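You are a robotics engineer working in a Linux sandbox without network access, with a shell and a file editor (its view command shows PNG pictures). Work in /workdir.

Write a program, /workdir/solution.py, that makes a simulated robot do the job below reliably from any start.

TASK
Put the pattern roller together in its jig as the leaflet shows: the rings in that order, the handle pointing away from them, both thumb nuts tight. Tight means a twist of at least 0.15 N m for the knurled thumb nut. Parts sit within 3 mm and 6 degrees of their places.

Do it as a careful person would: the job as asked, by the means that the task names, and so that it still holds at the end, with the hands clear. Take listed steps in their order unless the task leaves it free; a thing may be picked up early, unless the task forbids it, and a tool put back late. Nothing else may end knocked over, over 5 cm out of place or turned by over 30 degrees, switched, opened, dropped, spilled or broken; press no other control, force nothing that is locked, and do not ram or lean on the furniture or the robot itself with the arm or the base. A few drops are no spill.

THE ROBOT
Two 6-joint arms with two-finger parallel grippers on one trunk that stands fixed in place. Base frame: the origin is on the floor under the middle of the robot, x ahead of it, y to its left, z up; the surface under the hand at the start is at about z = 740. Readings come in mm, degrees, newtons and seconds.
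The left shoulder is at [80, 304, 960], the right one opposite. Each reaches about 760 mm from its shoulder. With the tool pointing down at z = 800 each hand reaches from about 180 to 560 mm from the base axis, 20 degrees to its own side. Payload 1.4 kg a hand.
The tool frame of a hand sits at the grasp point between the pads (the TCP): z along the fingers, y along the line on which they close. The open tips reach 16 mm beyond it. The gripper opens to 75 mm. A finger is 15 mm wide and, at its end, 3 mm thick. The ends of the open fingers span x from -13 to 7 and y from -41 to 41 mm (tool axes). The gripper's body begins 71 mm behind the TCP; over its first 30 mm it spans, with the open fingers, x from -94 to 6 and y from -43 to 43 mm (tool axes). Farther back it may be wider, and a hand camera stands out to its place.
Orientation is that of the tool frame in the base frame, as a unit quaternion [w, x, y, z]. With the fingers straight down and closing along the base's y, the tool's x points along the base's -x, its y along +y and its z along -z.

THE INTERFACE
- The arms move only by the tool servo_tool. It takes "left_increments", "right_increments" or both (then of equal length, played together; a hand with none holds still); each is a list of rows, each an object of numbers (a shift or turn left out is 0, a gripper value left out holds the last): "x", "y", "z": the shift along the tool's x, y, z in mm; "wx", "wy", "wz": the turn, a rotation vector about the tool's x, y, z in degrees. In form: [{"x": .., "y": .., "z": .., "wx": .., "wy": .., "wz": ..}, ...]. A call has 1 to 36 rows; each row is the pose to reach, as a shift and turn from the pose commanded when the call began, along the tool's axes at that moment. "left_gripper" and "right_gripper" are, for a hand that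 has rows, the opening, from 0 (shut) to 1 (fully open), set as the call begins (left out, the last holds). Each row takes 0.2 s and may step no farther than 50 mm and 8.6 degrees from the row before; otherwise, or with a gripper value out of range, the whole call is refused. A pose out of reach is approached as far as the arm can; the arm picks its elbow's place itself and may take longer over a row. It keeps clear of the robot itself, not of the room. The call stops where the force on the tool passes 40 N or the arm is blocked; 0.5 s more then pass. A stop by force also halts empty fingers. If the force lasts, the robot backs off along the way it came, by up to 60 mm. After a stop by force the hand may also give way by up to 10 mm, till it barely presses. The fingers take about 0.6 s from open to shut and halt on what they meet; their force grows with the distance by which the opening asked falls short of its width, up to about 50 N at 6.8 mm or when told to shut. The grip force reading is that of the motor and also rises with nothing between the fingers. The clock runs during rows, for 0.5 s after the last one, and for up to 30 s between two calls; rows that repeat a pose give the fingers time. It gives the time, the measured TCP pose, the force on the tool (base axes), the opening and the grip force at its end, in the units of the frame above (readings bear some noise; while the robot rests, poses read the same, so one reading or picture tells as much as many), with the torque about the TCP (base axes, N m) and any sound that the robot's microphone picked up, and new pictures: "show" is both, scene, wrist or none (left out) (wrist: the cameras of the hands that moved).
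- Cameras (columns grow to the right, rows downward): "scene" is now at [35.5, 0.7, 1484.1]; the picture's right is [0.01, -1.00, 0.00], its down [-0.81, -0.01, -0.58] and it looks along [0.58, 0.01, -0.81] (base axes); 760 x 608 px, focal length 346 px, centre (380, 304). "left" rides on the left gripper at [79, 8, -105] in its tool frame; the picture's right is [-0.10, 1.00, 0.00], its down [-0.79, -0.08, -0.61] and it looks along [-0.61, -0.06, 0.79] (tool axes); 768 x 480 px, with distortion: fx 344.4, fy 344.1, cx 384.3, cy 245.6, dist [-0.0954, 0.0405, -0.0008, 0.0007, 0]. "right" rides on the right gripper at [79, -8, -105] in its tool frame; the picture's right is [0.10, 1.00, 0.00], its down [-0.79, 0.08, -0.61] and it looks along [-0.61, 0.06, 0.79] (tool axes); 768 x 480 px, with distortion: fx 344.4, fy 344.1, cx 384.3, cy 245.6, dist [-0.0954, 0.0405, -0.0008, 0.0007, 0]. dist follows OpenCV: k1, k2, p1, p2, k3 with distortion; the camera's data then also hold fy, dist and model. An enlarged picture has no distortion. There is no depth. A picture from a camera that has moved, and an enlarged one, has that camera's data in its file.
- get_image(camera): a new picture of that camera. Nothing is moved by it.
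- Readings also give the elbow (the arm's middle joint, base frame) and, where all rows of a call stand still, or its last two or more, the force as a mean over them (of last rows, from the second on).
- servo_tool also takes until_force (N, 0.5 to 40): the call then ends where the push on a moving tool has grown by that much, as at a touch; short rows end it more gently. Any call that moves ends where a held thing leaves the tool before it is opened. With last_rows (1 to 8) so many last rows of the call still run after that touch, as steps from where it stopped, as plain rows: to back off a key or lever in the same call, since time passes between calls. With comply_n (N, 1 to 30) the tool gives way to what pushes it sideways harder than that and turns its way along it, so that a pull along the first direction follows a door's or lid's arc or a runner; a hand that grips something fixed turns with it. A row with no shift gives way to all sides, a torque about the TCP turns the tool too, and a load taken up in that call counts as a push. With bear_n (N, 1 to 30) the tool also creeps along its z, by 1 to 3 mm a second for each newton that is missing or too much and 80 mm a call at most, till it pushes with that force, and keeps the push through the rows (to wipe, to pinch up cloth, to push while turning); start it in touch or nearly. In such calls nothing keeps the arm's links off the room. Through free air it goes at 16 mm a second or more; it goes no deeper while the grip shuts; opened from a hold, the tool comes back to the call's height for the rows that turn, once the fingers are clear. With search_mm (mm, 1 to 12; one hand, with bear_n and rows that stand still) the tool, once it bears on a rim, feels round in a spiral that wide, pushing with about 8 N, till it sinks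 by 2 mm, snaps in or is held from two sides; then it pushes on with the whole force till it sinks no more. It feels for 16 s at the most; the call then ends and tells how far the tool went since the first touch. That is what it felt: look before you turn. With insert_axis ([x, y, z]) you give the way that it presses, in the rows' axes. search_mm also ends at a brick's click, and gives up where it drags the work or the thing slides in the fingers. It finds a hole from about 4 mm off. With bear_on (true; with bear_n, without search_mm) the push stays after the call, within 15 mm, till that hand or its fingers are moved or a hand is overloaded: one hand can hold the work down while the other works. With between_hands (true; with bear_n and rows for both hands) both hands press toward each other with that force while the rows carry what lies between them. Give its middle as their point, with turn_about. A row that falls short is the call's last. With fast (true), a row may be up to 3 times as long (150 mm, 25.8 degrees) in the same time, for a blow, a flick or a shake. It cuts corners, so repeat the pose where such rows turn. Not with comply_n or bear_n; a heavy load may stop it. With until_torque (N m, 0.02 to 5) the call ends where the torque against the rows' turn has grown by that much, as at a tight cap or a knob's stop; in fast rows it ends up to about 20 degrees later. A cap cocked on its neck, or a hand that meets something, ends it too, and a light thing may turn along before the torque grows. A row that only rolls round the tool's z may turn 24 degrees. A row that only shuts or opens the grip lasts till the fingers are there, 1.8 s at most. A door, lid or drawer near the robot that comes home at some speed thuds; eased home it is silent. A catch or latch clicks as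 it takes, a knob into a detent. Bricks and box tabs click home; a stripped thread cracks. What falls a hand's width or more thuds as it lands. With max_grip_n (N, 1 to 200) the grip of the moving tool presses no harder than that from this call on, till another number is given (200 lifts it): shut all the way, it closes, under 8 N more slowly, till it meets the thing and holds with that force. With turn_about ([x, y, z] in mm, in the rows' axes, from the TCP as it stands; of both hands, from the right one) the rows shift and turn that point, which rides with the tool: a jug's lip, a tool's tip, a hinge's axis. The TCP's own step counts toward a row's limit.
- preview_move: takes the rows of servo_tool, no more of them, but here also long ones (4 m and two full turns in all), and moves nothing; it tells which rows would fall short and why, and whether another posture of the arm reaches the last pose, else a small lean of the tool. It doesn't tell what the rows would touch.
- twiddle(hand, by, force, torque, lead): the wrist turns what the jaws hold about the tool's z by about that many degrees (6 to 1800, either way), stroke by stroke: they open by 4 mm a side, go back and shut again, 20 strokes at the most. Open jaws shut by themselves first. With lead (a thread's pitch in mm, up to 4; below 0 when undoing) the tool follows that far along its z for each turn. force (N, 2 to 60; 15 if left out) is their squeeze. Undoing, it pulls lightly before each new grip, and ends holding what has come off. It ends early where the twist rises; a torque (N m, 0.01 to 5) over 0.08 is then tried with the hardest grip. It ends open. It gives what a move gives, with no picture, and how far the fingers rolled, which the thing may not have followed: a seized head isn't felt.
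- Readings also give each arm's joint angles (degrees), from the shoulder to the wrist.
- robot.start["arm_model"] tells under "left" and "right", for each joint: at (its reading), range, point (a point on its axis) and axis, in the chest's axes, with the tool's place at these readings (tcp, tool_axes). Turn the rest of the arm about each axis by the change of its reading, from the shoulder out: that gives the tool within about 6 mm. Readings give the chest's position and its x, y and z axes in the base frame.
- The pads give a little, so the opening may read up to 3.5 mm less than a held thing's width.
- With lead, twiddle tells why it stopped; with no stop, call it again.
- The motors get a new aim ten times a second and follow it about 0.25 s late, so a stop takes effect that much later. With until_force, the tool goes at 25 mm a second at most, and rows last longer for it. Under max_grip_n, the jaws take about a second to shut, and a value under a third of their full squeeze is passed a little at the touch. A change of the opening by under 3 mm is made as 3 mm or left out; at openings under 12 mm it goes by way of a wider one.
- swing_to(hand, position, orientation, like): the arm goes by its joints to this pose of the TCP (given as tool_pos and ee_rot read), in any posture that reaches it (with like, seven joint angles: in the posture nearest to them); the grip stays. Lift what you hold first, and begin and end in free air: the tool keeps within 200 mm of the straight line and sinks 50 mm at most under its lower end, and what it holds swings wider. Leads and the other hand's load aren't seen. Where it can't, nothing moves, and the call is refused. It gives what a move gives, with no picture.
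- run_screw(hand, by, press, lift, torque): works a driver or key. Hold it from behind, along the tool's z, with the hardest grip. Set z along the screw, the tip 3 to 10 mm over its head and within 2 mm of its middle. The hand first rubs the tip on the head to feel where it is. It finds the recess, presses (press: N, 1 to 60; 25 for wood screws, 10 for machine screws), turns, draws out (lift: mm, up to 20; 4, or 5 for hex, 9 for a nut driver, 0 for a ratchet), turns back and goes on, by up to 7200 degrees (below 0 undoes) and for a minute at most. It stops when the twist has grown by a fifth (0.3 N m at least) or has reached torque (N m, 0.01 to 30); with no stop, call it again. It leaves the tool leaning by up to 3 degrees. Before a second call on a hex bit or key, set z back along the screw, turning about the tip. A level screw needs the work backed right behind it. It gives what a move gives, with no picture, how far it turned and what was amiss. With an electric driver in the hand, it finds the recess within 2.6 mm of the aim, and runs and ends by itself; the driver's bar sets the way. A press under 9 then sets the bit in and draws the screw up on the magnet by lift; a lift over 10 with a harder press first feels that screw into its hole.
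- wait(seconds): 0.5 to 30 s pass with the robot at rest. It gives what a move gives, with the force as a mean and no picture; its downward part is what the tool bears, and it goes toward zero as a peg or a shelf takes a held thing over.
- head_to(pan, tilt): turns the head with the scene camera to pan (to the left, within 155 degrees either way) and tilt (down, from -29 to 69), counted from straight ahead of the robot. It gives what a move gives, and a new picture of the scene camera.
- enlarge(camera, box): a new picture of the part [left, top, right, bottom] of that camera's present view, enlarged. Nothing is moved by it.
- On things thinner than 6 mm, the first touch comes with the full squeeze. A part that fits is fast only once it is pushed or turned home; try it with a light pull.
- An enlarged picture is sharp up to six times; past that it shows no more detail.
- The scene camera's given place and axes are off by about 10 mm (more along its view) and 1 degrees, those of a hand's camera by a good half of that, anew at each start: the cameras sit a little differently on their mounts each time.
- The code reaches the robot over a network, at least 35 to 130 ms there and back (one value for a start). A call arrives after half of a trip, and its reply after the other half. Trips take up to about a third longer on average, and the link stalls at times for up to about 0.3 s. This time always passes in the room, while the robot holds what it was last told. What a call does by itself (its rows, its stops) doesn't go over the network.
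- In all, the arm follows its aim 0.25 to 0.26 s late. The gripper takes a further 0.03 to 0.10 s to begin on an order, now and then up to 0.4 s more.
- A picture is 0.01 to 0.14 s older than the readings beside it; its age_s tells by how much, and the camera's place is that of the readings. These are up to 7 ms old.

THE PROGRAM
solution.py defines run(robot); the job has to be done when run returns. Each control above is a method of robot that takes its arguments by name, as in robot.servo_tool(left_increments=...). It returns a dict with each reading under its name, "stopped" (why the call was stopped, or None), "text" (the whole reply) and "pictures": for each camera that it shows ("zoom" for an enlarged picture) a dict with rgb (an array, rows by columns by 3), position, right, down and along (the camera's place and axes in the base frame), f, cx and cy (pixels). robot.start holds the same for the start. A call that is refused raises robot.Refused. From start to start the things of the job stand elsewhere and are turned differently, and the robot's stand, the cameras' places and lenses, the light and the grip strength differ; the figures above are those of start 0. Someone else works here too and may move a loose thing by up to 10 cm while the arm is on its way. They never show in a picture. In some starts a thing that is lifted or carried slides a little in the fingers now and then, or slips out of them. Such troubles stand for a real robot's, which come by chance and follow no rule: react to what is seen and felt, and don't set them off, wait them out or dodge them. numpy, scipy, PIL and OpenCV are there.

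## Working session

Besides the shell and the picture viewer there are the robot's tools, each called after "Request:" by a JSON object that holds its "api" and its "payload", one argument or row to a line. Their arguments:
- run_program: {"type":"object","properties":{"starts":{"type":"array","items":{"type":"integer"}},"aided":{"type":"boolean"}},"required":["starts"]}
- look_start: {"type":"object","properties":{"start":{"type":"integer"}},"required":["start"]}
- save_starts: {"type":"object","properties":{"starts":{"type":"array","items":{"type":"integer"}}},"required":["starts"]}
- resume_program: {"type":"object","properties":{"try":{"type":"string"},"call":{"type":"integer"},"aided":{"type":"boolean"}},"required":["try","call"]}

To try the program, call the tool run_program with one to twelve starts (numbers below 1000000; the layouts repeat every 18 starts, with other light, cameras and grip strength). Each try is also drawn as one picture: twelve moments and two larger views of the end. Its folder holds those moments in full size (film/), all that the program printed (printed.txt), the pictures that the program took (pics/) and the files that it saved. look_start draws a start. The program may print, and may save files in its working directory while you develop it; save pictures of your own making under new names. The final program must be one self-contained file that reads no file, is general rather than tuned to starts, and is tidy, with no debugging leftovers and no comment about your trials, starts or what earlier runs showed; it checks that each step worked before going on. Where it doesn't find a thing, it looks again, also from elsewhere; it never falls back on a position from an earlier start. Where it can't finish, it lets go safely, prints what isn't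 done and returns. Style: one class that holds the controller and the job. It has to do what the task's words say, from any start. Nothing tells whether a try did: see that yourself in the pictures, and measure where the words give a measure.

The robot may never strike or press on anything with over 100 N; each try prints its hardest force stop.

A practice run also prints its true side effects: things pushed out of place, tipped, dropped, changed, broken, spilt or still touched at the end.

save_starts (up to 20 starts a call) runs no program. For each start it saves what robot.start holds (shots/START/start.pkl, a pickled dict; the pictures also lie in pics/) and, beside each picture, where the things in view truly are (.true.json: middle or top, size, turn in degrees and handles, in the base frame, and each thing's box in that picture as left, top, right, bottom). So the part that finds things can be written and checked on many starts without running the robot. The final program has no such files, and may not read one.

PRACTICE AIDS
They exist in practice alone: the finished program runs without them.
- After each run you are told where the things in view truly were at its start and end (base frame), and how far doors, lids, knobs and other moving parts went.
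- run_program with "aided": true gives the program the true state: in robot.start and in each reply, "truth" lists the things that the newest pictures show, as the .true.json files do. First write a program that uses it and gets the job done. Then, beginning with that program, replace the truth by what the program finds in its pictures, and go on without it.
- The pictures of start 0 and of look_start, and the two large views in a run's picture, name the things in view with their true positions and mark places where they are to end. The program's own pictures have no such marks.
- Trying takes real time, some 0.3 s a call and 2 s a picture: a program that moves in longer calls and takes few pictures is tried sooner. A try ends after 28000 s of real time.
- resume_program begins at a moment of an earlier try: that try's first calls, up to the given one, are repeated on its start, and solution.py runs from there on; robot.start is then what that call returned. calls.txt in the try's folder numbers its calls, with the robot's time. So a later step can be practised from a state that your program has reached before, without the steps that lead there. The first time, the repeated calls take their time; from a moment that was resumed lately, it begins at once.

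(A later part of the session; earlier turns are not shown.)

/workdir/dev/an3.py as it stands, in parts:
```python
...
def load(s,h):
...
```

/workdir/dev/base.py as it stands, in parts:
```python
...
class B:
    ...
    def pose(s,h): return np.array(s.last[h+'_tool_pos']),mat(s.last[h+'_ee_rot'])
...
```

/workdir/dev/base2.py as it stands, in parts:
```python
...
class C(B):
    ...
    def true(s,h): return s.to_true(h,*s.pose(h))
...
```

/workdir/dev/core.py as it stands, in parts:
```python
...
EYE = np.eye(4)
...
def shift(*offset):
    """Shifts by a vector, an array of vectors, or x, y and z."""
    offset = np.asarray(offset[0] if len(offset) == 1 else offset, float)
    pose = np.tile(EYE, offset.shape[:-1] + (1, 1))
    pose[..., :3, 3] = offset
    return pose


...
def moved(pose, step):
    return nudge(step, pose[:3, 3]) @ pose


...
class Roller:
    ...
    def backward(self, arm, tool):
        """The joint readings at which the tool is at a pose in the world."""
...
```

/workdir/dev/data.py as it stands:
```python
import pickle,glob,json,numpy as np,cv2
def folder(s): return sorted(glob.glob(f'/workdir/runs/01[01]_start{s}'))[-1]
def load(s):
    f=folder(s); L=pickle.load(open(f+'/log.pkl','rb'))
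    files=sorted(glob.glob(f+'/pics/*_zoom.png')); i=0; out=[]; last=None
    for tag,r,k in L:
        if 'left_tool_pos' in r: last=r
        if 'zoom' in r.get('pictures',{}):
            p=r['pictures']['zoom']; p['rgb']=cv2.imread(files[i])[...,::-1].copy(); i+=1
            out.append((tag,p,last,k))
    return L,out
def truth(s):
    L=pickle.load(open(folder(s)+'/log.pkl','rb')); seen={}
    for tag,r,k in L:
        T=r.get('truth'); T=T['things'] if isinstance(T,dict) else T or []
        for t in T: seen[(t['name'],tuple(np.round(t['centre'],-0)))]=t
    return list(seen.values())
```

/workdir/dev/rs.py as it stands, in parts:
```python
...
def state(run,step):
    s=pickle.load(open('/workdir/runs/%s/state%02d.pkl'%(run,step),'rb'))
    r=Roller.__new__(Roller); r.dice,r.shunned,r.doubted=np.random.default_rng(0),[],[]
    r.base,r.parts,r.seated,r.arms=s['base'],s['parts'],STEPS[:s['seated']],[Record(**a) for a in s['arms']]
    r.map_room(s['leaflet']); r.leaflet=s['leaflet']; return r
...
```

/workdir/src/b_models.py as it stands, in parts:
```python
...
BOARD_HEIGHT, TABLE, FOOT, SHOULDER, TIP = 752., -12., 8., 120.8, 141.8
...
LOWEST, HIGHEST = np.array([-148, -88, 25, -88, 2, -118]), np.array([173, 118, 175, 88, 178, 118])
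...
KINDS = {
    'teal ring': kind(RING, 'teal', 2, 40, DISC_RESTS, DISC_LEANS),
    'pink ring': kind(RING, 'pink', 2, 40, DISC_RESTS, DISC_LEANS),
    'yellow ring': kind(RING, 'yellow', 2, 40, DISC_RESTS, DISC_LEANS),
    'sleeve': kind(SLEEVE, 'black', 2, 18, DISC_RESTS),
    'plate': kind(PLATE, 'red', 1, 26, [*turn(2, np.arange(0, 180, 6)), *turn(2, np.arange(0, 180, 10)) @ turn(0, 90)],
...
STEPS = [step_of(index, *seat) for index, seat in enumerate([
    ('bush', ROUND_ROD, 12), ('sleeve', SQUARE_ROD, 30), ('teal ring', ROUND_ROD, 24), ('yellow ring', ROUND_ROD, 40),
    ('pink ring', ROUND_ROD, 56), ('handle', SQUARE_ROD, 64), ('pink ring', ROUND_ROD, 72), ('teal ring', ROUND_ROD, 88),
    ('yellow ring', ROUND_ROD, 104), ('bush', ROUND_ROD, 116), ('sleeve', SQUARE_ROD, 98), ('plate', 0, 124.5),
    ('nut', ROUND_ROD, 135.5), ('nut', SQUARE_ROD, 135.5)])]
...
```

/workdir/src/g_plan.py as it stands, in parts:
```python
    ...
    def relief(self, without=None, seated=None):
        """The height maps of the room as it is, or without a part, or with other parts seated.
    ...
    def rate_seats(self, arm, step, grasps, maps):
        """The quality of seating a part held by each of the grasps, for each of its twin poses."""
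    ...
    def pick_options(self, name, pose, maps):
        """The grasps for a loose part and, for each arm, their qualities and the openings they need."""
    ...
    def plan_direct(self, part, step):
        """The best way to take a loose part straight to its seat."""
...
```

```bash
cd /workdir/runs/035_start45; cat printed.txt; grep -n "===== step" out.txt | head -30; awk '/===== step 11/{f=1} f' out.txt | cut -c1-230 | head -80
```

```text
Making room: it is not where it was
Step 6, handle: it is not where it was
Step 6, handle: it is not to be seen on its rod
Step 12, plate: it is not where it was
Step 12, plate: it is not where it was
Step 12, plate: it is not where it was
Step 12, plate: it is not where it was
Step 12, plate: it is not where it was
Not done: plate, nut, nut.
70:===== step 0 bush time 253.5 real 451 TRUE [ 0.  0. 71.] t0 y-90.0
104:===== step 1 sleeve time 317.1 real 573 TRUE [ 0.  0. 71.] t0 y-90.0
127:===== step 2 teal ring time 360.1 real 652 TRUE [ 0.  0. 71.] t0 y-90.0
155:===== step 3 yellow ring time 411.7 real 777 TRUE [ 0.  0. 71.] t0 y-90.0
179:===== step 4 pink ring time 453.2 real 856 TRUE [ 0.  0. 71.] t0 y-90.0
218:===== step 5 handle time 524.6 real 1112 TRUE [ 0.  0. 71.] t0 y-90.0
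235:===== step 5 handle time 555.7 real 1161 
290:===== step 5 handle time 697.4 real 1380 
291:===== step 6 pink ring time 697.4 real 1380 
311:===== step 7 teal ring time 732.6 real 1450 TRUE [ 0.  0. 71.] t0 y-90.0
335:===== step 8 yellow ring time 771.2 real 1532 TRUE [ 0.  0. 71.] t0 y-90.0
355:===== step 9 bush time 803.1 real 1601 TRUE [ 0.  0. 71.] t0 y-90.0
373:===== step 10 sleeve time 838.1 real 1675 TRUE [ 0.  0. 71.] t0 y-90.0
397:===== step 11 plate time 885.7 real 1748 TRUE [ 0.  0. 71.] t0 y-90.0
411:===== step 11 plate time 924.9 real 1822 
424:===== step 11 plate time 961.0 real 1892 
437:===== step 11 plate time 998.6 real 1972 
463:===== step 11 plate time 1079.2 real 2169 
===== step 11 plate time 885.7 real 1748 TRUE [ 0.  0. 71.] t0 y-90.0
       plan plate right q1.00 open 0 [ -45.5 -180.6   28.5] h-30 l27 r45 drag to [  -0.2 -192.1    9. ] ax[-0.  0.] yaw92.7
       travel left to [-291.2  360.6  267.6] h-2 l5 r0 pace [ 4. 36. 36.]
       travel right to [ -91.  -188.7   58.3] h-30 l27 r45 pace [ 4. 36. 36.]
 907.1 take_bearings: right True off [ 0.  -2.1  1.1 -0.2  0.2  0.4] bias [-0.7 -0.5  0.3] q3 147 v [0. 0. 0.] [79 79 78]
 907.1 inspect: plate [ -34.7 -199.9    9. ] ax[-0.  0.] yaw93.0 moved [ 0.2  0.1 -0.   0.   0.   0.3] #210 TRUE [ -35. -200.    9.] t0 y-87.0 [98]
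 910.2 inspect: plate [ -34.6 -199.4    9. ] ax[-0.  0.] yaw93.2 moved [ 0.1  0.5  0.   0.  -0.   0.2] #211 TRUE [ -35. -200.    9.] t0 y-87.0 [99]
 918.8 !! inspect: it is not where it was [31.5]
     #212
 918.8 !! fetch: it is not where it was [77.7 98.2 98.8 31.5]
 918.8 !! install: it is not where it was [77.7 98.2 98.8 31.5]
       travel right to [-287.1 -493.   268.6] h8 l-1 r1 pace [ 4. 36. 36.]
 924.9 find_on_rod: None score 0.10 at seat 0.01 median 0.02 #213 TRUE [ -71. -211.    9.] t0 y-122.0 
 924.9 survey: #214 plate [ -36. -191.    9.]; nut [  27. -137.    7.]; nut [ 128. -131.    7.] [94 42 61]
===== step 11 plate time 924.9 real 1822 
       plan plate right q1.00 open 0 [ -31.7 -175.6   28.7] h-30 l27 r45 drag to [  -0.9 -183.4    9. ] ax[-0. -0.] yaw58.2
       travel right to [ -77.3 -183.8   58.5] h-30 l27 r45 pace [ 4. 36. 36.]
 942.1 take_bearings: right True off [-0.1  0.6  0.1  0.1 -0.   0.1] bias [-0.6  0.2  0.3] q3 144 v [0. 0. 0.] [79 78 79]
 942.1 inspect: plate [ -35.4 -191.2    9. ] ax[-0. -0.] yaw58.0 moved [ 0.2  0.  -0.  -0.   0.  -0.1] #215 TRUE [ -36. -191.    9.] t0 y-122.0 [100]
 944.9 inspect: plate [ -35.5 -190.2    9. ] ax[-0.  0.] yaw57.8 moved [-0.1  1.1  0.  -0.  -0.  -0.3] #216 TRUE [ -36. -191.    9.] t0 y-122.0 [100]
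 954.5 !! inspect: it is not where it was [43.4]
     #217
 954.5 !! fetch: it is not where it was [78.7 99.6 99.6 43.4]
 954.5 !! install: it is not where it was [78.7 99.6 99.6 43.4]
       travel right to [-286.2 -492.9  268.1] h8 l-1 r1 pace [ 4. 36. 36.]
 961.0 find_on_rod: None score 0.10 at seat 0.01 median 0.02 #218 TRUE [ -59. -199.    8.] t7 y-143.0 
 961.0 survey: #219 plate [ -24. -179.    8.]; nut [  27. -137.    7.]; nut [ 128. -131.    7.] [94 42 61]
===== step 11 plate time 961.0 real 1892 
       plan plate left q1.00 open 0 [ -12.9 -161.6   27.8] h10 l44 r-25 drag to [ -24.1 -143.4    8.5] ax[-0.8  7.6] yaw37.5
       travel left to [ -57.  -154.1   59.8] h10 l44 r-25 pace [ 4. 36. 36.]
 978.5 take_bearings: left True off [-1.4 -0.9 -0.2  0.1  0.2 -0.1] bias [-1.7 -0.4  0.2] q3 92 v [-21.  -4.  11.] [77 76 76]
 978.5 inspect: plate [ -24.7 -179.     8. ] ax[0.  7.3] yaw37.3 moved [-0.6  0.  -0.4  0.2  0.8 -0.3] #220 TRUE [ -24. -179.    8.] t7 y-143.0 [96]
 982.4 inspect: plate [ -25.6 -180.2    8. ] ax[0.1 7.3] yaw37.2 moved [-0.9 -1.2 -0.   0.1  0.1 -0. ] #221 TRUE [ -24. -179.    8.] t7 y-143.0 [98]
 992.0 !! inspect: it is not where it was [56.3]
     #222
 992.0 !! fetch: it is not where it was [75.7 96.4 98.3 56.3]
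 992.0 !! install: it is not where it was [75.7 96.4 98.3 56.3]
       travel left to [-291.1  359.7  269.4] h-2 l5 r1 pace [ 4. 36. 36.]
 998.6 find_on_rod: None score 0.10 at seat 0.01 median 0.02 #223 TRUE [ -55. -177.    7.] t4 y-135.0 
 998.6 survey: #224 plate [ -20. -157.    8.]; nut [  27. -137.    7.]; nut [ 128. -131.    7.] [90 43 53]
===== step 11 plate time 998.6 real 1972 
       plan plate left q1.00 open 0 [ -10.1 -142.1   28.3] h-50 l24 r35 drag to [ -35.8 -125.1    7.5] ax[-1.6  4.4] yaw45.8
       travel left to [ -48.7 -138.6   67.3] h-50 l24 r35 pace [ 4. 36. 36.]
1015.0 take_bearings: left True off [ 1.5  0.6  0.3  0.  -0.  -0. ] bias [-0.2  0.1  0.4] q3 66 v [-21.  -4.  11.] [83]
1015.0 inspect: plate [ -20.2 -157.1    6.9] ax[-0.   4.3] yaw45.4 moved [ 0.1  0.  -0.6  0.2  1.5 -0.4] #225 TRUE [ -20. -157.    7.] t4 y-135.0 [98]
1017.0 inspect: plate [ -20.3 -156.9    6.7] ax[0.2 4.4] yaw45.0 moved [-0.   0.2 -0.2 -0.1  0.2 -0.5] #226 TRUE [ -20. -157.    7.] t4 y-135.0 [98]
1025.6 inspect: plate [ -23.9 -140.1    4. ] ax[0. 0.] yaw54.9 moved [ 11.8 -15.3  -2.7   4.4   0.2   9.9] #227 TRUE [ -24. -140.    4.] t0 y-124.0 [98]
       plan plate left q1.00 open 0 [ -19.8 -116.1   23.5] h-80 l27 r45 drag to [  -8.5 -108.     4. ] ax[0. 0.] yaw54.9
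       travel left to [-55.3 -86.4  53.3] h-80 l27 r45 pace [ 4. 15. 26.]
1034.3 take_bearings: left True off [-0.8  0.9 -0.9  0.1  0.   0. ] bias [-0.5  0.7 -0.2] q3 115 v [-21.  -4.  11.] [82 82]
1034.3 inspect: plate [ -23.8 -140.9    4. ] ax[-0.  0.] yaw55.1 moved [ 0.1 -0.8 -0.   0.  -0.   0.1] #228 TRUE [ -24. -140.    4.] t0 y-124.0 [97]
1038.3 inspect: plate [ -24.  -140.3    4. ] ax[-0.  0.] yaw55.2 moved [-0.2  0.5 -0.   0.  -0.   0.1] #229 TRUE [ -24. -140.    4.] t0 y-124.0 [99]
1048.0 inspect: plate [  -3.1 -109.2    4. ] ax[-0.  0.] yaw59.4 moved [ 5.4 -1.  -0.  -0.   0.   4.2] #230 TRUE [  -4. -109.    4.] t0 y-120.0 [98]
       plan plate left q1.00 open 0 [  0.3 -93.3  23.5] h-30 l27 r45 drag to [-18.6 -77.2   4. ] ax[-0.  0.] yaw59.4
       travel left to [ -45.3 -101.4   53.3] h-30 l27 r45 pace [ 4. 19. 24.]
1057.4 take_bearings: left True off [-0.5 -2.1  0.6 -0.2  0.   0.1] bias [-0.9 -1.3  0.3] q3 74 v [-21.  -4.  11.] [78 78 78]
1057.4 inspect: plate [  -3.8 -108.9    4. ] ax[-0. -0.] yaw60.1 moved [-0.6  0.3  0.   0.  -0.   0.8] #231 TRUE [  -4. -109.    4.] t0 y-120.0 [99]
1061.5 inspect: plate [  -4.9 -110.5    4. ] ax[0. 0.] yaw59.5 moved [-1.1 -1.6 -0.  -0.   0.  -0.7] #232 TRUE [  -4. -109.    4.] t0 y-120.0 [100]
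1066.1 reach: miss [-0.2 -0.3  2.  -0.2 -0.2 -0. ] 
1072.8 !! inspect: it is not where it was [56.4]
     #233
1072.8 !! fetch: it is not where it was [ 77.5  99.4 100.   56.4]
1072.8 !! install: it is not where it was [ 77.5  99.4 100.   56.4]
       travel left to [-290.7  359.3  268.9] h-2 l5 r1 pace [ 4. 36. 36.]
1079.2 find_on_rod: None score 0.10 at seat 0.02 median 0.03 #234 TRUE [ -41. -118.    4.] t0 y-114.0 
1079.2 survey: #235 plate [ -6. -98.   4.]; nut [  28. -137.    7.]; nut [ 128. -131.    7.] [96 42 62]
===== step 11 plate time 1079.2 real 2169 
       plan plate left q1.00 open 0 [ -4.4 -77.1  25.2] h-40 l32 r35 drag to [-21.3 -66.    4. ] ax[-0. -0.] yaw66.4
       travel left to [-47.1 -72.8  59.7] h-40 l32 r35 pace [ 4. 36. 36.]
1094.2 take_bearings: left True off [-0.3  1.1  0.3  0.1  0.   0.2] bias [-1.2 -0.2  0.5] q3 95 v [-21.  -4.  11.] [85]
1094.2 inspect: plate [ -6.5 -97.7   4. ] ax[0. 0.] yaw65.9 moved [-0.6  0.3 -0.  -0.   0.  -0.5] #236 TRUE [ -6. -98.   4.] t0 y-114.0 [100]
1097.8 inspect: plate [ -6.6 -97.9   4. ] ax[0. 0.] yaw65.9 moved [-0.1 -0.2  0.  -0.   0.  -0.1] #237 TRUE [ -6. -98.   4.] t0 y-114.0 [98]
1106.4 !! inspect: it is not where it was [42.]
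     #238
1106.4 !! fetch: it is not where it was [ 84.9 100.   97.5  42. ]
1106.4 !! install: it is not where it was [ 84.9 100.   97.5  42. ]
       travel left to [-291.8  359.6  269.9] h-2 l5 r1 pace [ 4. 36. 36.]
real 2227
```

```bash
cd /workdir/runs/035_start45; awk '/===== step 0/{exit} {print}' out.txt | cut -c1-260 | grep -v take_bear | head -70
```

```text
       travel left to [-232.8  423.   266.2] h0 l-0 r-0 pace [ 4. 29. 36.]
       travel right to [-232.8 -423.   266.2] h-0 l-0 r0 pace [ 4.  9. 14.]
   6.2 detect: pink ring [(0.78, array([ 42., 207.,   8.])), (0.77, array([ 84., 137.,   8.]))] [88 91 90]
   6.2 detect: handle [] [45]
   6.2 survey: #1 teal ring [-28. 366.   8.]; teal ring [-115.  361.    8.]; pink ring [ 42. 207.   8.]; pink ring [ 84. 137.   8.]; yellow ring [-96. 213.   8.]; yellow ring [-24.  79.   8.]; sleeve [ -97. -208.   22.]; sleeve [-106. -160.   22.]; plate [ -35
       travel left to [-73.2 121.6 206.5] h2 l23 r-3 pace [ 4. 36. 36.]
  32.0 sight_fingers: [-3.3  0.3  1.6 -0.3 -0.2 -0.1] [92]
       travel left to [-213.6  278.1  140.6] h-84 l26 r3 pace [ 4. 31. 36.]
       travel left to [-179.5 -252.6  168.1] h32 l21 r-26 pace [ 4. 36. 36.]
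  43.8 allowed: NO 
  43.8 allowed: NO 
  43.8 allowed: NO 
  43.8 allowed: NO 
  43.8 allowed: NO 
  43.8 allowed: NO 
       travel left to [-187.9  -32.6  223.4] h61 l4 r-45 pace [ 4. 26. 36.]
       travel left to [ 60.  192.2 191.7] h-92 l7 r17 pace [ 4. 36. 36.]
       travel left to [ 73.   65.2 201.9] h88 l-30 r-19 pace [ 4. 36. 36.]
       travel left to [-288.4  359.6  268.5] h-2 l5 r0 pace [ 4. 36. 36.]
       travel right to [-105.9 -128.3  169.1] h34 l23 r-0 pace [ 4. 36. 36.]
  75.4 sight_fingers: [ 4.  -4.1  1.1  0.1  0.2 -0.2] [91]
       travel right to [ -80.7 -411.4  148.4] h22 l37 r10 pace [ 4. 32. 36.]
       travel right to [-272.8   96.4  164.2] h-9 l27 r12 pace [ 4. 36. 36.]
       travel right to [-67.2 -87.4 126.6] h156 l-31 r-7 pace [ 4. 36. 36.]
       travel right to [ -78.4 -308.3  112.3] h106 l26 r8 pace [ 4. 27. 36.]
       travel right to [ 45.9   2.2 229.7] h-54 l-0 r39 pace [ 4. 36. 36.]
       travel right to [-115.4  -24.   229.1] h83 l-0 r-29 pace [ 4. 36. 36.]
       travel right to [-287.6 -491.5  267.7] h8 l-1 r1 pace [ 4. 36. 36.]
       plan bush right q0.36 open 0 [85.2 -4.  23.8] h20 l27 r45 drag to [113.4 -48.2   4.1] ax[-0. -0.] yaw-0.3
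       travel right to [ 62.1 -44.1  53.6] h20 l27 r45 pace [ 4. 36. 36.]
 140.5 inspect: bush [86.9  6.9  4.1] ax[-0. -0.] yaw-0.3 moved [-0.   0.2 -0.  -0.   0.  -0. ] #3 TRUE [87.  7.  4.] t0 y31.0 [88]
 147.3 inspect: bush [86.8  6.5  4.1] ax[-0.  0.] yaw-0.3 moved [-0.2 -0.4  0.  -0.  -0.  -0. ] #4 TRUE [87.  7.  4.] t0 y31.0 [99]
 159.7 !! inspect: it is not where it was [36.2]
     #5
       travel right to [-289.4 -491.2  267.2] h8 l-1 r1 pace [ 4. 36. 36.]
 166.7 find_on_rod: None score 0.18 at seat 0.17 median -0.07 #6 TRUE [95. -9.  4.] t0 y33.0 
 166.7 detect: pink ring [(np.float64(0.76), array([ 84., 137.,   8.])), (np.float64(0.76), array([ 42., 207.,   8.]))] [87 90 88]
 166.7 detect: handle [] [44]
 166.7 survey: #7 teal ring [-28. 366.   8.]; teal ring [-115.  361.    8.]; pink ring [ 84. 137.   8.]; pink ring [ 42. 207.   8.]; yellow ring [-96. 213.   8.]; yellow ring [-24.  79.   8.]; sleeve [-106. -160.   22.]; sleeve [ -97. -208.   22.]; plate [ -35
       plan bush right q0.62 open 0 [ 90.8 -17.1  25.2] h10 l32 r35 drag to [ 94.8 -70.4   4.1] ax[-0. -0.] yaw0.2
       travel right to [ 60.1 -47.1  59.7] h10 l32 r35 pace [ 4. 36. 36.]
 199.2 inspect: bush [94.3 -9.3  4.1] ax[-0.  0.] yaw0.2 moved [-0.5 -0.  -0.  -0.   0.  -0. ] #8 TRUE [95. -9.  4.] t0 y33.0 [88]
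 202.8 inspect: bush [95.3 -9.   4.1] ax[-0. -0.] yaw0.2 moved [ 1.   0.3  0.   0.  -0.   0. ] #9 TRUE [95. -9.  4.] t0 y33.0 [95]
 217.5 inspect: bush [ 94.4 -66.    4.1] ax[-0. -0.] yaw0.2 moved [-0.9  4.1  0.  -0.  -0.  -0. ] #10 TRUE [ 94. -66.   4.] t0 y33.0 [90]
       plan bush right q0.73 open 37 [ 91.2 -68.7  17.8] h40 l40 r-0 relay to [ -90.9 -250.8    4. ] ax[0. 0.] yaw-29.7
       travel right to [ 64.1 -91.6  59.9] h40 l40 r0 pace [ 4. 25. 36.]
 232.3 inspect: bush [ 94.  -66.3   4.1] ax[-0.  0.] yaw0.2 moved [-0.4 -0.3 -0.  -0.   0.  -0. ] #11 TRUE [ 94. -66.   4.] t0 y33.0 [87]
 238.2 inspect: bush [ 94.5 -65.6   4.1] ax[-0.  0.] yaw0.2 moved [ 0.5  0.7  0.  -0.  -0.   0. ] #12 TRUE [ 94. -66.   4.] t0 y33.0 [91]
 242.6 check_hold:  slid [-0.2  0.1  0.1  0. ] w 20.8 F [ 8.  4. -2.] #13 TRUE [ 93. -66.  13.] t0 y33.0 [96]
       travel right to [ -95.3 -251.8   43.2] h10 l40 r0 pace [ 4. 36. 36.]
       release at [ -95.2 -251.4   17.7] h10 l40 r0 [ -90.8 -250.5    4. ] ax[0.1 0.2] yaw-29.8
 253.5 inspect: bush [ -91.7 -250.7    4.1] ax[-0.  0.] yaw-29.8 moved [-0.9 -0.2  0.   0.2 -0.1  0. ] #14 TRUE [ -92. -250.    4.] t0 y3.0 [82]
```

```bash
cd /workdir/dev; cat rs.py; cat t35.py | head -40; ls
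```

```text
from lab import *
import pickle,json
def state(run,step):
    s=pickle.load(open('/workdir/runs/%s/state%02d.pkl'%(run,step),'rb'))
    r=Roller.__new__(Roller); r.dice,r.shunned,r.doubted=np.random.default_rng(0),[],[]
    r.base,r.parts,r.seated,r.arms=s['base'],s['parts'],STEPS[:s['seated']],[Record(**a) for a in s['arms']]
    r.map_room(s['leaflet']); r.leaflet=s['leaflet']; return r
def picture(r,arm,path):
    j=json.load(open(path+'.json')); j['rgb']=cv2.imread(path+'.png')[...,::-1].copy()
    v=r.as_view(j); T=v.pose@inv(arm.mount); q=r.solve(arm.side,T)
    v.pose=r.forward(arm,q)@r.mount(arm); return v,q
from rs import *
from t17 import desc
for run in ('030_start14','026_start3','026_start4'):
  r=state(run,13); p=r.parts[0]
  for a in r.arms: a.bias=EYE
  for xy in (25,-84),(35,-60),(50,-70),(35,-90),(42,-100):
    p.pose=shift(*xy,7.05)
    t=time.time(); d=r.plan_direct(p,STEPS[13]); pl=r.plan_drag(p); print(run,xy,'direct %.2f drag %.2f %.1fs'%(d.quality,pl.quality,time.time()-t),(d.arm.name,desc(p.pose@d.grasp)) if d.quality else '', 'pick %.2f'%r.ease_of_picking('nut',p.pose,r.relief(p)))
an.py
an2.py
an3.py
an4.py
an5.py
an6.py
an7.py
base.py
base2.py
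bundle.pkl
bundle.py
bundle2.py
cal0.pkl
cal10.pkl
cal8.pkl
calib.txt
core.py
data.py
dims.py
dm.py
dragt.py
e1.py
e2.py
e3.py
e4.py
ed.py
fake.py
few.py
fr_left.pkl
fr_right.pkl
g1.py
kin.py
lab.py
m1.py
mont.py
mounts.npy
parts18.pkl
parts19.pkl
parts20.pkl
parts21.pkl
parts22.pkl
parts23.pkl
parts24.pkl
parts25.pkl
parts26.pkl
parts27.pkl
parts28.pkl
parts29.pkl
parts30.pkl
parts31.pkl
parts32.pkl
parts33.pkl
parts34.pkl
parts35.pkl
pnp0.py
probe.py
reach.py
rs.py
sb.py
sm.py
st.py
t1.py
t10.py
t11.py
t12.py
t13.py
t14.py
t15.py
t16.py
t17.py
t18.py
t19.py
t2.py
t20.py
t21.py
t22.py
t23.py
t24.py
t25.py
t26.py
t27.py
t28.py
t29.py
t3.py
t30.py
t31.py
t32.py
t33.py
t34.py
t35.py
t4.py
t5.py
t6.py
t7.py
t8.py
t9.py
x1.py
x2.py
x3.py
x4.py
x5.py
x6.py
x7.py
x8.py
xlib.py
```

```bash
cd /workdir/dev; cat lab.py | head -20; cat > t36.py <<'E'
from rs import *
def desc(T):
    return '%s h%.0f l%.0f r%.0f' % (T[:3, 3].round(), np.degrees(np.arctan2(-T[0, 1], T[1, 1])), np.degrees(np.arcsin(-T[2, 0].clip(-1, 1))), np.degrees(np.arcsin(T[2, 1].clip(-1, 1))))
import glob,sys
if __name__=='__main__':
  for d in sorted(glob.glob('/workdir/runs/03[0-9]_*/state11.pkl')):
    run=d.split('/')[3]
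    try: r=state(run,11)
    except Exception as e: print(run,e); continue
    p=[p for p in r.parts if p.name=='plate'][0]
    for a in r.arms: a.bias=EYE
    pl=r.plan_direct(p,STEPS[11])
    maps=r.relief(p); g,opt=r.pick_options('plate',p.pose,maps)
    print(run,'base',r.base[:3,3].round(),'q %.2f'%pl.quality,(pl.arm.name,desc(p.pose@pl.grasp)) if pl.quality else '', [(a.name,q.max().round(2),r.rate_seats(a,STEPS[11],g,maps).max().round(2)) for a,q,_ in opt])
E
python t36.py
```

```text
import sys,glob,importlib,time
sys.path.insert(0,'/workdir/dev')
import numpy as np,cv2
np.set_printoptions(precision=2,suppress=True,linewidth=200)
src=''.join(open(f).read() for f in sorted(glob.glob('/workdir/src/[a-y]_*.py')))
open('/workdir/dev/core.py','w').write(src)
from core import *
import data
def draw(r,view,things,screens=(),im=None,col=(0,255,0),z=1):
    if im is None: im=cv2.resize(np.clip(view.rgb,0,255).astype(np.uint8),None,fx=z,fy=z,interpolation=cv2.INTER_CUBIC)
    p,a,w=r.outline(view,things,screens)
    for u in r.project(view,p)[0]: cv2.circle(im,tuple((((u+.5)*z-.5)*16).astype(int)),12,col,-1,cv2.LINE_AA,4)
    return im
def show(ims,cols=1,name='m'):
    h=max(i.shape[0] for i in ims);w=max(i.shape[1] for i in ims)
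    W=np.zeros((h*((len(ims)+cols-1)//cols),w*cols,3),np.uint8)
    for k,i in enumerate(ims): W[k//cols*h:k//cols*h+i.shape[0],k%cols*w:k%cols*w+i.shape[1]]=i if i.ndim==3 else i[...,None]
    cv2.imwrite(f'/workdir/pics/{name}.png',W[...,::-1])
def campose(p):
    T=np.eye(4);U,_,V=np.linalg.svd(np.array([p['right'],p['down'],p['along']]).T);T[:3,:3]=U@V;T[:3,3]=p['position'];return T
030_start14 base [-360.  -98. -773.] q 0.99 ('left', '[ -35. -198.   24.] h-87 l20 r0') [('left', np.float64(1.0), np.float64(0.99)), ('right', np.float64(1.0), np.float64(0.98))]
035_start37 base [-503.  -26. -760.] q 0.93 ('left', '[ -35. -196.   22.] h-87 l45 r0') [('left', np.float64(1.0), np.float64(0.93)), ('right', np.float64(1.0), np.float64(0.93))]
035_start41 base [-415.   -3. -733.] q 0.99 ('left', '[ -35. -197.   24.] h-87 l25 r-0') [('left', np.float64(1.0), np.float64(0.99)), ('right', np.float64(1.0), np.float64(0.98))]
035_start42 base [-443. -113. -758.] q 0.92 ('left', '[ -35. -196.   23.] h-87 l40 r-0') [('left', np.float64(1.0), np.float64(0.93)), ('right', np.float64(1.0), np.float64(0.9))]
035_start43 base [-489.   14. -760.] q 0.87 ('left', '[ -36. -183.   22.] h-87 l50 r0') [('left', np.float64(1.0), np.float64(0.93)), ('right', np.float64(1.0), np.float64(0.93))]
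035_start45 base [-528.  -69. -748.] q 0.00  [('left', np.float64(1.0), np.float64(0.28)), ('right', np.float64(1.0), np.float64(0.0))]
035_start46 base [-443. -112. -748.] q 0.95 ('left', '[ -35. -196.   23.] h-87 l40 r0') [('left', np.float64(1.0), np.float64(0.95)), ('right', np.float64(1.0), np.float64(0.93))]
035_start47 base [-505.  -19. -739.] q 0.93 ('left', '[ -35. -195.   22.] h-87 l45 r0') [('left', np.float64(1.0), np.float64(0.93)), ('right', np.float64(1.0), np.float64(0.92))]
035_start48 base [-470.  -25. -755.] q 0.89 ('left', '[ -36. -183.   22.] h-87 l50 r0') [('left', np.float64(1.0), np.float64(0.92)), ('right', np.float64(1.0), np.float64(0.92))]
035_start49 base [-411.  -74. -748.] q 0.96 ('left', '[ -35. -196.   23.] h-87 l35 r0') [('left', np.float64(1.0), np.float64(0.96)), ('right', np.float64(1.0), np.float64(0.95))]
035_start51 base [-476.  -83. -758.] q 0.74 ('right', '[ -34. -217.   22.] h93 l50 r-0') [('left', np.float64(1.0), np.float64(0.73)), ('right', np.float64(1.0), np.float64(0.9))]
```

```bash
cd /workdir/dev; cat > t37.py <<'E'
from t36 import *
r=state('035_start45',11); p=[p for p in r.parts if p.name=='plate'][0]; step=STEPS[11]; known=KINDS['plate']
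for a in r.arms: a.bias=EYE; print(a.name,a.errors.round(1))
maps=r.relief(p); g,opt=r.pick_options('plate',p.pose,maps)
for a,q,_ in opt:
    s=r.rate_seats(a,step,g,maps)
    tools=(step.pose@known.twins)[None]@g[:,None]
    hover=TIP+8+known.half-step.pose[2,3]
    ang=r.backward(a,(shift(0,0,hover)@tools).reshape(-1,4,4))
    spare=np.minimum(ang-LOWEST,HIGHEST-ang).min(1)
    ok=tools.reshape(-1,4,4)[:,2,2]<0
    for k in np.argsort(-spare*ok-100*ok)[:40:2]:
        print(a.name,desc(tools.reshape(-1,4,4)[k]),ang[k].round(),'seat %.2f pick %.2f'%(s.ravel()[k],q[k//4]))
E
python t37.py; python - <<'E'
import glob,json
out=[]
for f in sorted(glob.glob('/workdir/shots/*/pics/*scene*.true.json')):
    j=json.load(open(f)); j=j['things'] if isinstance(j,dict) else j
    for t in j:
        if 'board' in t['name']: out.append((int(f.split('/')[3]),t.get('centre') or t))
for o in sorted(out): print(o[0],o[0]%18,o[1])
E
```

```text
left [  0.2   0.2  -0.3  -4.3  -1.8  -2.5   0.    0.1   0.1   0.3   1.2   1.3 -13.9  -6.8   4.6   0.4  -0.8  -0.2  -3.2   0.1   1.6  -0.4  -0.3  -0.1 -20.7  -4.3  11.4]
right [-0.3  0.7 -0.3  1.4  0.5 -7.8  0.   0.   0.1  0.5  1.1  1.4  4.4 -4.8  3.2  0.1 -1.1 -0.7  4.1 -4.3  1.2 -0.   0.  -0.3  0.   0.   0. ]
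left [ 35.  25. 137.] h90 l-55 r0 [  6.  65.  43.  70.  36. 101.] seat 0.23 pick 0.00
left [ 35.  37. 137.] h90 l-55 r0 [ 4. 66. 42. 72. 36. 99.] seat 0.16 pick 0.00
left [ 35.  12. 138.] h90 l-50 r0 [  8.  65.  40.  71.  42. 103.] seat 0.24 pick 0.00
left [ 35.  13. 137.] h90 l-55 r0 [  7.  65.  43.  67.  36. 103.] seat 0.12 pick 0.00
left [ 35.  24. 138.] h90 l-50 r0 [  6.  65.  40.  73.  41. 101.] seat 0.28 pick 0.00
left [ 35.  49. 137.] h90 l-55 r0 [ 3. 66. 40. 75. 36. 97.] seat 0.00 pick 0.00
left [ 35.  36. 138.] h90 l-50 r0 [ 5. 65. 39. 75. 41. 99.] seat 0.16 pick 0.00
left [ 35.   0. 138.] h90 l-50 r0 [  9.  65.  40.  70.  42. 105.] seat 0.27 pick 0.00
left [ 35.   1. 137.] h90 l-55 r0 [  8.  65.  44.  65.  37. 106.] seat 0.00 pick 0.00
left [ 35.  12. 138.] h90 l-45 r0 [  8.  65.  36.  75.  47. 103.] seat 0.25 pick 0.00
left [ 35.  24. 138.] h90 l-45 r0 [  7.  65.  36.  77.  46. 102.] seat 0.15 pick 0.00
left [ 35.  -0. 138.] h90 l-45 r0 [ 10.  65.  36.  74.  47. 105.] seat 0.20 pick 0.00
left [ 35.  48. 138.] h90 l-50 r0 [ 4. 66. 38. 77. 41. 97.] seat 0.00 pick 0.00
left [ 35.  36. 138.] h90 l-45 r0 [  6.  65.  36.  78.  46. 100.] seat 0.00 pick 0.00
left [ 35.  48. 138.] h90 l-45 r0 [ 5. 65. 35. 80. 46. 98.] seat 0.00 pick 0.00
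left [ 35.  23. 139.] h90 l-40 r0 [  8.  66.  32.  81.  52. 102.] seat 0.00 pick 0.00
left [ 35.  11. 139.] h90 l-40 r0 [  9.  66.  32.  80.  52. 104.] seat 0.00 pick 0.00
left [ 35.  35. 139.] h90 l-40 r0 [  7.  66.  32.  82.  51. 100.] seat 0.00 pick 0.00
left [ 35.  -1. 139.] h90 l-40 r0 [ 11.  66.  31.  79.  52. 106.] seat 0.10 pick 0.00
left [ 35.  47. 139.] h90 l-40 r0 [ 6. 66. 32. 83. 51. 99.] seat 0.00 pick 0.00
right [ 35.  -8. 138.] h-90 l-45 r0 [ 22.  70.  28.  59.  48. 128.] seat 0.00 pick 0.00
right [ 35.  -3. 139.] h90 l-10 r0 [ 40.  74.  14.  98.  96. -41.] seat 0.00 pick 0.52
right [ 35.   9. 139.] h90 l-10 r0 [ 41.  74.  14.  98.  96. -41.] seat 0.00 pick 0.58
right [ 35.  21. 139.] h90 l-10 r0 [ 42.  74.  14.  98.  96. -40.] seat 0.00 pick 0.75
right [ 35.  33. 139.] h90 l-10 r0 [ 43.  74.  14.  98.  96. -39.] seat 0.00 pick 0.68
right [ 35.  45. 139.] h90 l-10 r0 [ 43.  74.  14.  97.  96. -38.] seat 0.00 pick 0.58
right [ 35.  -4. 138.] h90 l-5 r0 [ 39.  73.  14.  95.  93. -43.] seat 0.00 pick 0.44
right [ 35.   8. 138.] h90 l-5 r0 [ 40.  73.  14.  95.  92. -42.] seat 0.00 pick 0.51
right [ 35.  20. 138.] h90 l-5 r0 [ 41.  73.  14.  95.  92. -41.] seat 0.00 pick 0.89
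right [ 35.  32. 138.] h90 l-5 r0 [ 42.  73.  14.  95.  92. -40.] seat 0.00 pick 0.85
right [ 35.  44. 138.] h90 l-5 r0 [ 42.  73.  14.  95.  92. -40.] seat 0.00 pick 0.79
right [ 35.  -4. 138.] h90 l0 r0 [ 38.  72.  14.  93.  89. -44.] seat 0.00 pick 0.34
right [ 35.   8. 138.] h90 l0 r0 [ 39.  72.  14.  92.  89. -43.] seat 0.00 pick 0.43
right [ 35.  19. 138.] h90 l0 r0 [ 40.  72.  14.  92.  89. -42.] seat 0.00 pick 0.99
right [ 35.  31. 138.] h90 l0 r0 [ 41.  73.  14.  92.  89. -41.] seat 0.00 pick 0.97
right [ 35.  43. 138.] h90 l0 r0 [ 42.  73.  14.  92.  89. -41.] seat 0.00 pick 0.93
right [ 35.  -5. 138.] h90 l5 r0 [ 37.  71.  14.  90.  85. -45.] seat 0.00 pick 0.09
right [ 35.   7. 138.] h90 l5 r0 [ 38.  72.  14.  90.  85. -44.] seat 0.00 pick 0.27
right [ 35.  -4. 138.] h-90 l-5 r0 [ 31.  71.  14.  91.  84. 129.] seat 0.00 pick 0.79
right [ 35.  19. 138.] h90 l5 r0 [ 39.  72.  14.  90.  85. -43.] seat 0.00 pick 0.37
0 0 [435.0, 120.0, 753.0]
1 1 [485.0, 20.0, 753.0]
2 2 [435.0, -30.0, 753.0]
3 3 [385.0, -80.0, 753.0]
4 4 [485.0, 70.0, 753.0]
5 5 [385.0, 20.0, 753.0]
6 6 [435.0, 120.0, 753.0]
7 7 [485.0, -30.0, 753.0]
8 8 [435.0, 20.0, 753.0]
9 9 [535.0, 70.0, 753.0]
10 10 [435.0, 70.0, 753.0]
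11 11 [485.0, 20.0, 753.0]
12 12 [485.0, 20.0, 753.0]
13 13 [435.0, 70.0, 753.0]
14 14 [385.0, 70.0, 753.0]
16 16 [385.0, -80.0, 753.0]
17 17 [435.0, 20.0, 753.0]
```

```bash
cd /workdir/dev; cat > t37.py <<'E'
from t36 import *
r=state('035_start45',11); p=[p for p in r.parts if p.name=='plate'][0]; step=STEPS[11]; known=KINDS['plate']
for a in r.arms: a.bias=EYE
maps=r.relief(p); g,opt=r.pick_options('plate',p.pose,maps)
tw=known.twins.copy()
for roll in 0,2,3,4,6:
  print('roll',roll)
  known.twins=np.array([inv(step.pose)@moved(step.pose,np.r_[0,0,0,0,-roll,0])@t for t in tw])
  for a,q,_ in opt:
    s=r.rate_seats(a,step,g,maps)
    tools=(step.pose@known.twins)[None]@g[:,None]
    hover=TIP+8+known.half-step.pose[2,3]
    ang=r.backward(a,(shift(0,0,hover)@tools).reshape(-1,4,4))
    spare=np.minimum(ang-LOWEST,HIGHEST-ang).min(1)
    ok=(tools.reshape(-1,4,4)[:,2,2]<0)&(np.repeat(q,4)>0)
    for k in np.argsort(-spare*ok-100*ok-100*s.ravel())[:4]:
        print(a.name,desc(tools.reshape(-1,4,4)[k]),ang[k].round(),'seat %.2f pick %.2f'%(s.ravel()[k],q[k//4]))
E
python t37.py; python - <<'E'
import pickle
s=pickle.load(open('/workdir/shots/9/start.pkl','rb'))
for j in s['arm_model']['left']['joints'] if 'joints' in s['arm_model']['left'] else [s['arm_model']['left']]: print(j)
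E
ls /workdir/runs | grep -E "start(9|27|45)$"
```

```text
roll 0
left [ 35.  49. 137.] h-90 l50 r0 [ 10.  64.  26.  84.  42. -73.] seat 0.00 pick 1.00
left [ 35.  37. 137.] h-90 l50 r0 [ 11.  64.  26.  82.  42. -71.] seat 0.00 pick 1.00
left [ 35.  25. 137.] h-90 l50 r0 [ 13.  64.  25.  81.  43. -69.] seat 0.00 pick 1.00
left [ 35.  13. 137.] h-90 l50 r0 [ 14.  65.  23.  80.  43. -67.] seat 0.00 pick 0.90
right [ 35.  -3. 139.] h90 l-10 r0 [ 40.  74.  14.  98.  96. -41.] seat 0.00 pick 0.52
right [ 35.  -3. 139.] h90 l-10 r0 [ 40.  74.  14.  98.  96. -41.] seat 0.00 pick 0.86
right [ 35.   9. 139.] h90 l-10 r0 [ 41.  74.  14.  98.  96. -41.] seat 0.00 pick 0.58
right [ 35.   9. 139.] h90 l-10 r0 [ 41.  74.  14.  98.  96. -41.] seat 0.00 pick 0.81
roll 2
left [ 35.  25. 137.] h-90 l50 r2 [ 13.  62.  30.  76.  43. -69.] seat 0.24 pick 1.00
left [ 35.  13. 137.] h-90 l50 r2 [ 14.  62.  29.  75.  43. -67.] seat 0.23 pick 0.90
left [ 35.   1. 137.] h-90 l50 r2 [ 15.  63.  29.  74.  44. -66.] seat 0.22 pick 0.76
left [ 35.  37. 137.] h-90 l50 r2 [ 11.  62.  30.  78.  43. -71.] seat 0.15 pick 1.00
right [ 35.  -7. 139.] h-90 l-40 r2 [ 23.  74.  16.  68.  53. 127.] seat 0.00 pick 1.00
right [ 34.  45. 139.] h90 l-15 r-2 [ 44.  75.  14.  99. 101. -36.] seat 0.00 pick 0.79
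right [ 34.  33. 139.] h90 l-15 r-2 [ 44.  75.  14.  99. 101. -37.] seat 0.00 pick 0.34
right [ 34.  33. 139.] h90 l-15 r-2 [ 44.  75.  14.  99. 101. -37.] seat 0.00 pick 0.74
roll 3
left [ 34.  25. 137.] h-90 l50 r3 [ 13.  60.  33.  74.  43. -69.] seat 0.44 pick 1.00
left [ 34.  13. 137.] h-90 l50 r3 [ 14.  61.  33.  73.  43. -68.] seat 0.40 pick 0.90
left [ 34.  37. 137.] h-90 l50 r3 [ 11.  60.  34.  75.  43. -71.] seat 0.35 pick 1.00
left [ 34.   1. 137.] h-90 l50 r3 [ 15.  61.  32.  72.  44. -66.] seat 0.36 pick 0.76
right [ 34.  -7. 139.] h-90 l-40 r3 [ 23.  69.  26.  62.  54. 127.] seat 0.00 pick 1.00
right [ 34.  45. 139.] h90 l-15 r-3 [ 45.  75.  14.  98. 101. -36.] seat 0.00 pick 0.79
right [ 34.  33. 139.] h90 l-15 r-3 [ 44.  75.  14.  99. 101. -37.] seat 0.00 pick 0.34
right [ 34.  33. 139.] h90 l-15 r-3 [ 44.  75.  14.  99. 101. -37.] seat 0.00 pick 0.74
roll 4
left [ 34.  25. 137.] h-90 l50 r4 [ 13.  59.  36.  71.  43. -70.] seat 0.55 pick 1.00
left [ 34.  13. 137.] h-90 l50 r4 [ 14.  59.  36.  70.  44. -68.] seat 0.50 pick 0.90
left [ 34.  37. 137.] h-90 l50 r4 [ 11.  59.  37.  73.  43. -71.] seat 0.48 pick 1.00
left [ 34.   1. 137.] h-90 l50 r4 [ 15.  60.  35.  69.  44. -66.] seat 0.47 pick 0.76
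right [ 34.  -7. 139.] h-90 l-40 r4 [ 23.  67.  31.  58.  54. 127.] seat 0.00 pick 1.00
right [ 34.   5. 139.] h-90 l-40 r4 [ 24.  71.  24.  61.  54. 128.] seat 0.00 pick 0.96
right [ 34.  45. 139.] h90 l-15 r-4 [ 45.  75.  14.  98. 102. -36.] seat 0.00 pick 0.79
right [ 34.  33. 139.] h90 l-15 r-4 [ 44.  75.  14.  98. 102. -37.] seat 0.00 pick 0.34
roll 6
left [ 34.  25. 137.] h-90 l50 r6 [ 13.  56.  42.  67.  44. -70.] seat 0.71 pick 1.00
left [ 34.  37. 137.] h-90 l50 r6 [ 11.  56.  42.  68.  43. -72.] seat 0.65 pick 1.00
left [ 34.  13. 137.] h-90 l50 r6 [ 14.  57.  41.  65.  44. -68.] seat 0.65 pick 0.90
left [ 34.   1. 137.] h-90 l50 r6 [ 15.  57.  40.  64.  45. -66.] seat 0.61 pick 0.76
right [ 33.  -7. 139.] h-90 l-35 r6 [ 24.  68.  26.  63.  60. 126.] seat 0.00 pick 0.97
right [ 34.  -7. 139.] h-90 l-40 r6 [ 23.  63.  38.  53.  55. 127.] seat 0.00 pick 1.00
right [ 34.   5. 139.] h-90 l-40 r6 [ 25.  66.  34.  54.  55. 128.] seat 0.00 pick 0.96
right [ 34.  17. 139.] h-90 l-40 r6 [ 26.  69.  27.  57.  56. 129.] seat 0.00 pick 0.91
{'at': [9.79, 4.79, 0.0, 95.67, 79.79, 90.15, 9.7], 'range': [[-148.0, 173.0], [-88.0, 118.0], [0.0, 0.0], [2.0, 175.0], [-88.0, 88.0], [2.0, 178.0], [-118.0, 118.0]], 'point': [[60.0, 300.0, -40.9], [79.7, 296.6, 0.0], [79.7, 296.6, 0.0], [101.4, 292.8, 263.1], [349.6, 250.0, 277.6], [388.2, 243.4, 203.4], [349.1, 250.2, 168.3]], 'axis': [[0.0, 0.0, -1.0], [0.17, 0.9854, 0.0], [0.0, 0.0, 0.0], [0.17, 0.9854, 0.0], [0.17, 0.9854, 0.0], [0.9854, -0.17, -0.0044], [0.0038, -0.0034, 1.0]], 'slides': [False, False, False, False, False, False, False], 'tcp': [304.6, 250.7, 37.5], 'tool_axes': [[-1.0, 0.0015, 0.0039], [0.0015, 1.0, 0.0034], [-0.0038, 0.0034, -1.0]]}
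011_start27
024_start27
026_start9
027_start9
030_start9
031_start9
032_start9
033_start9
035_start45
```

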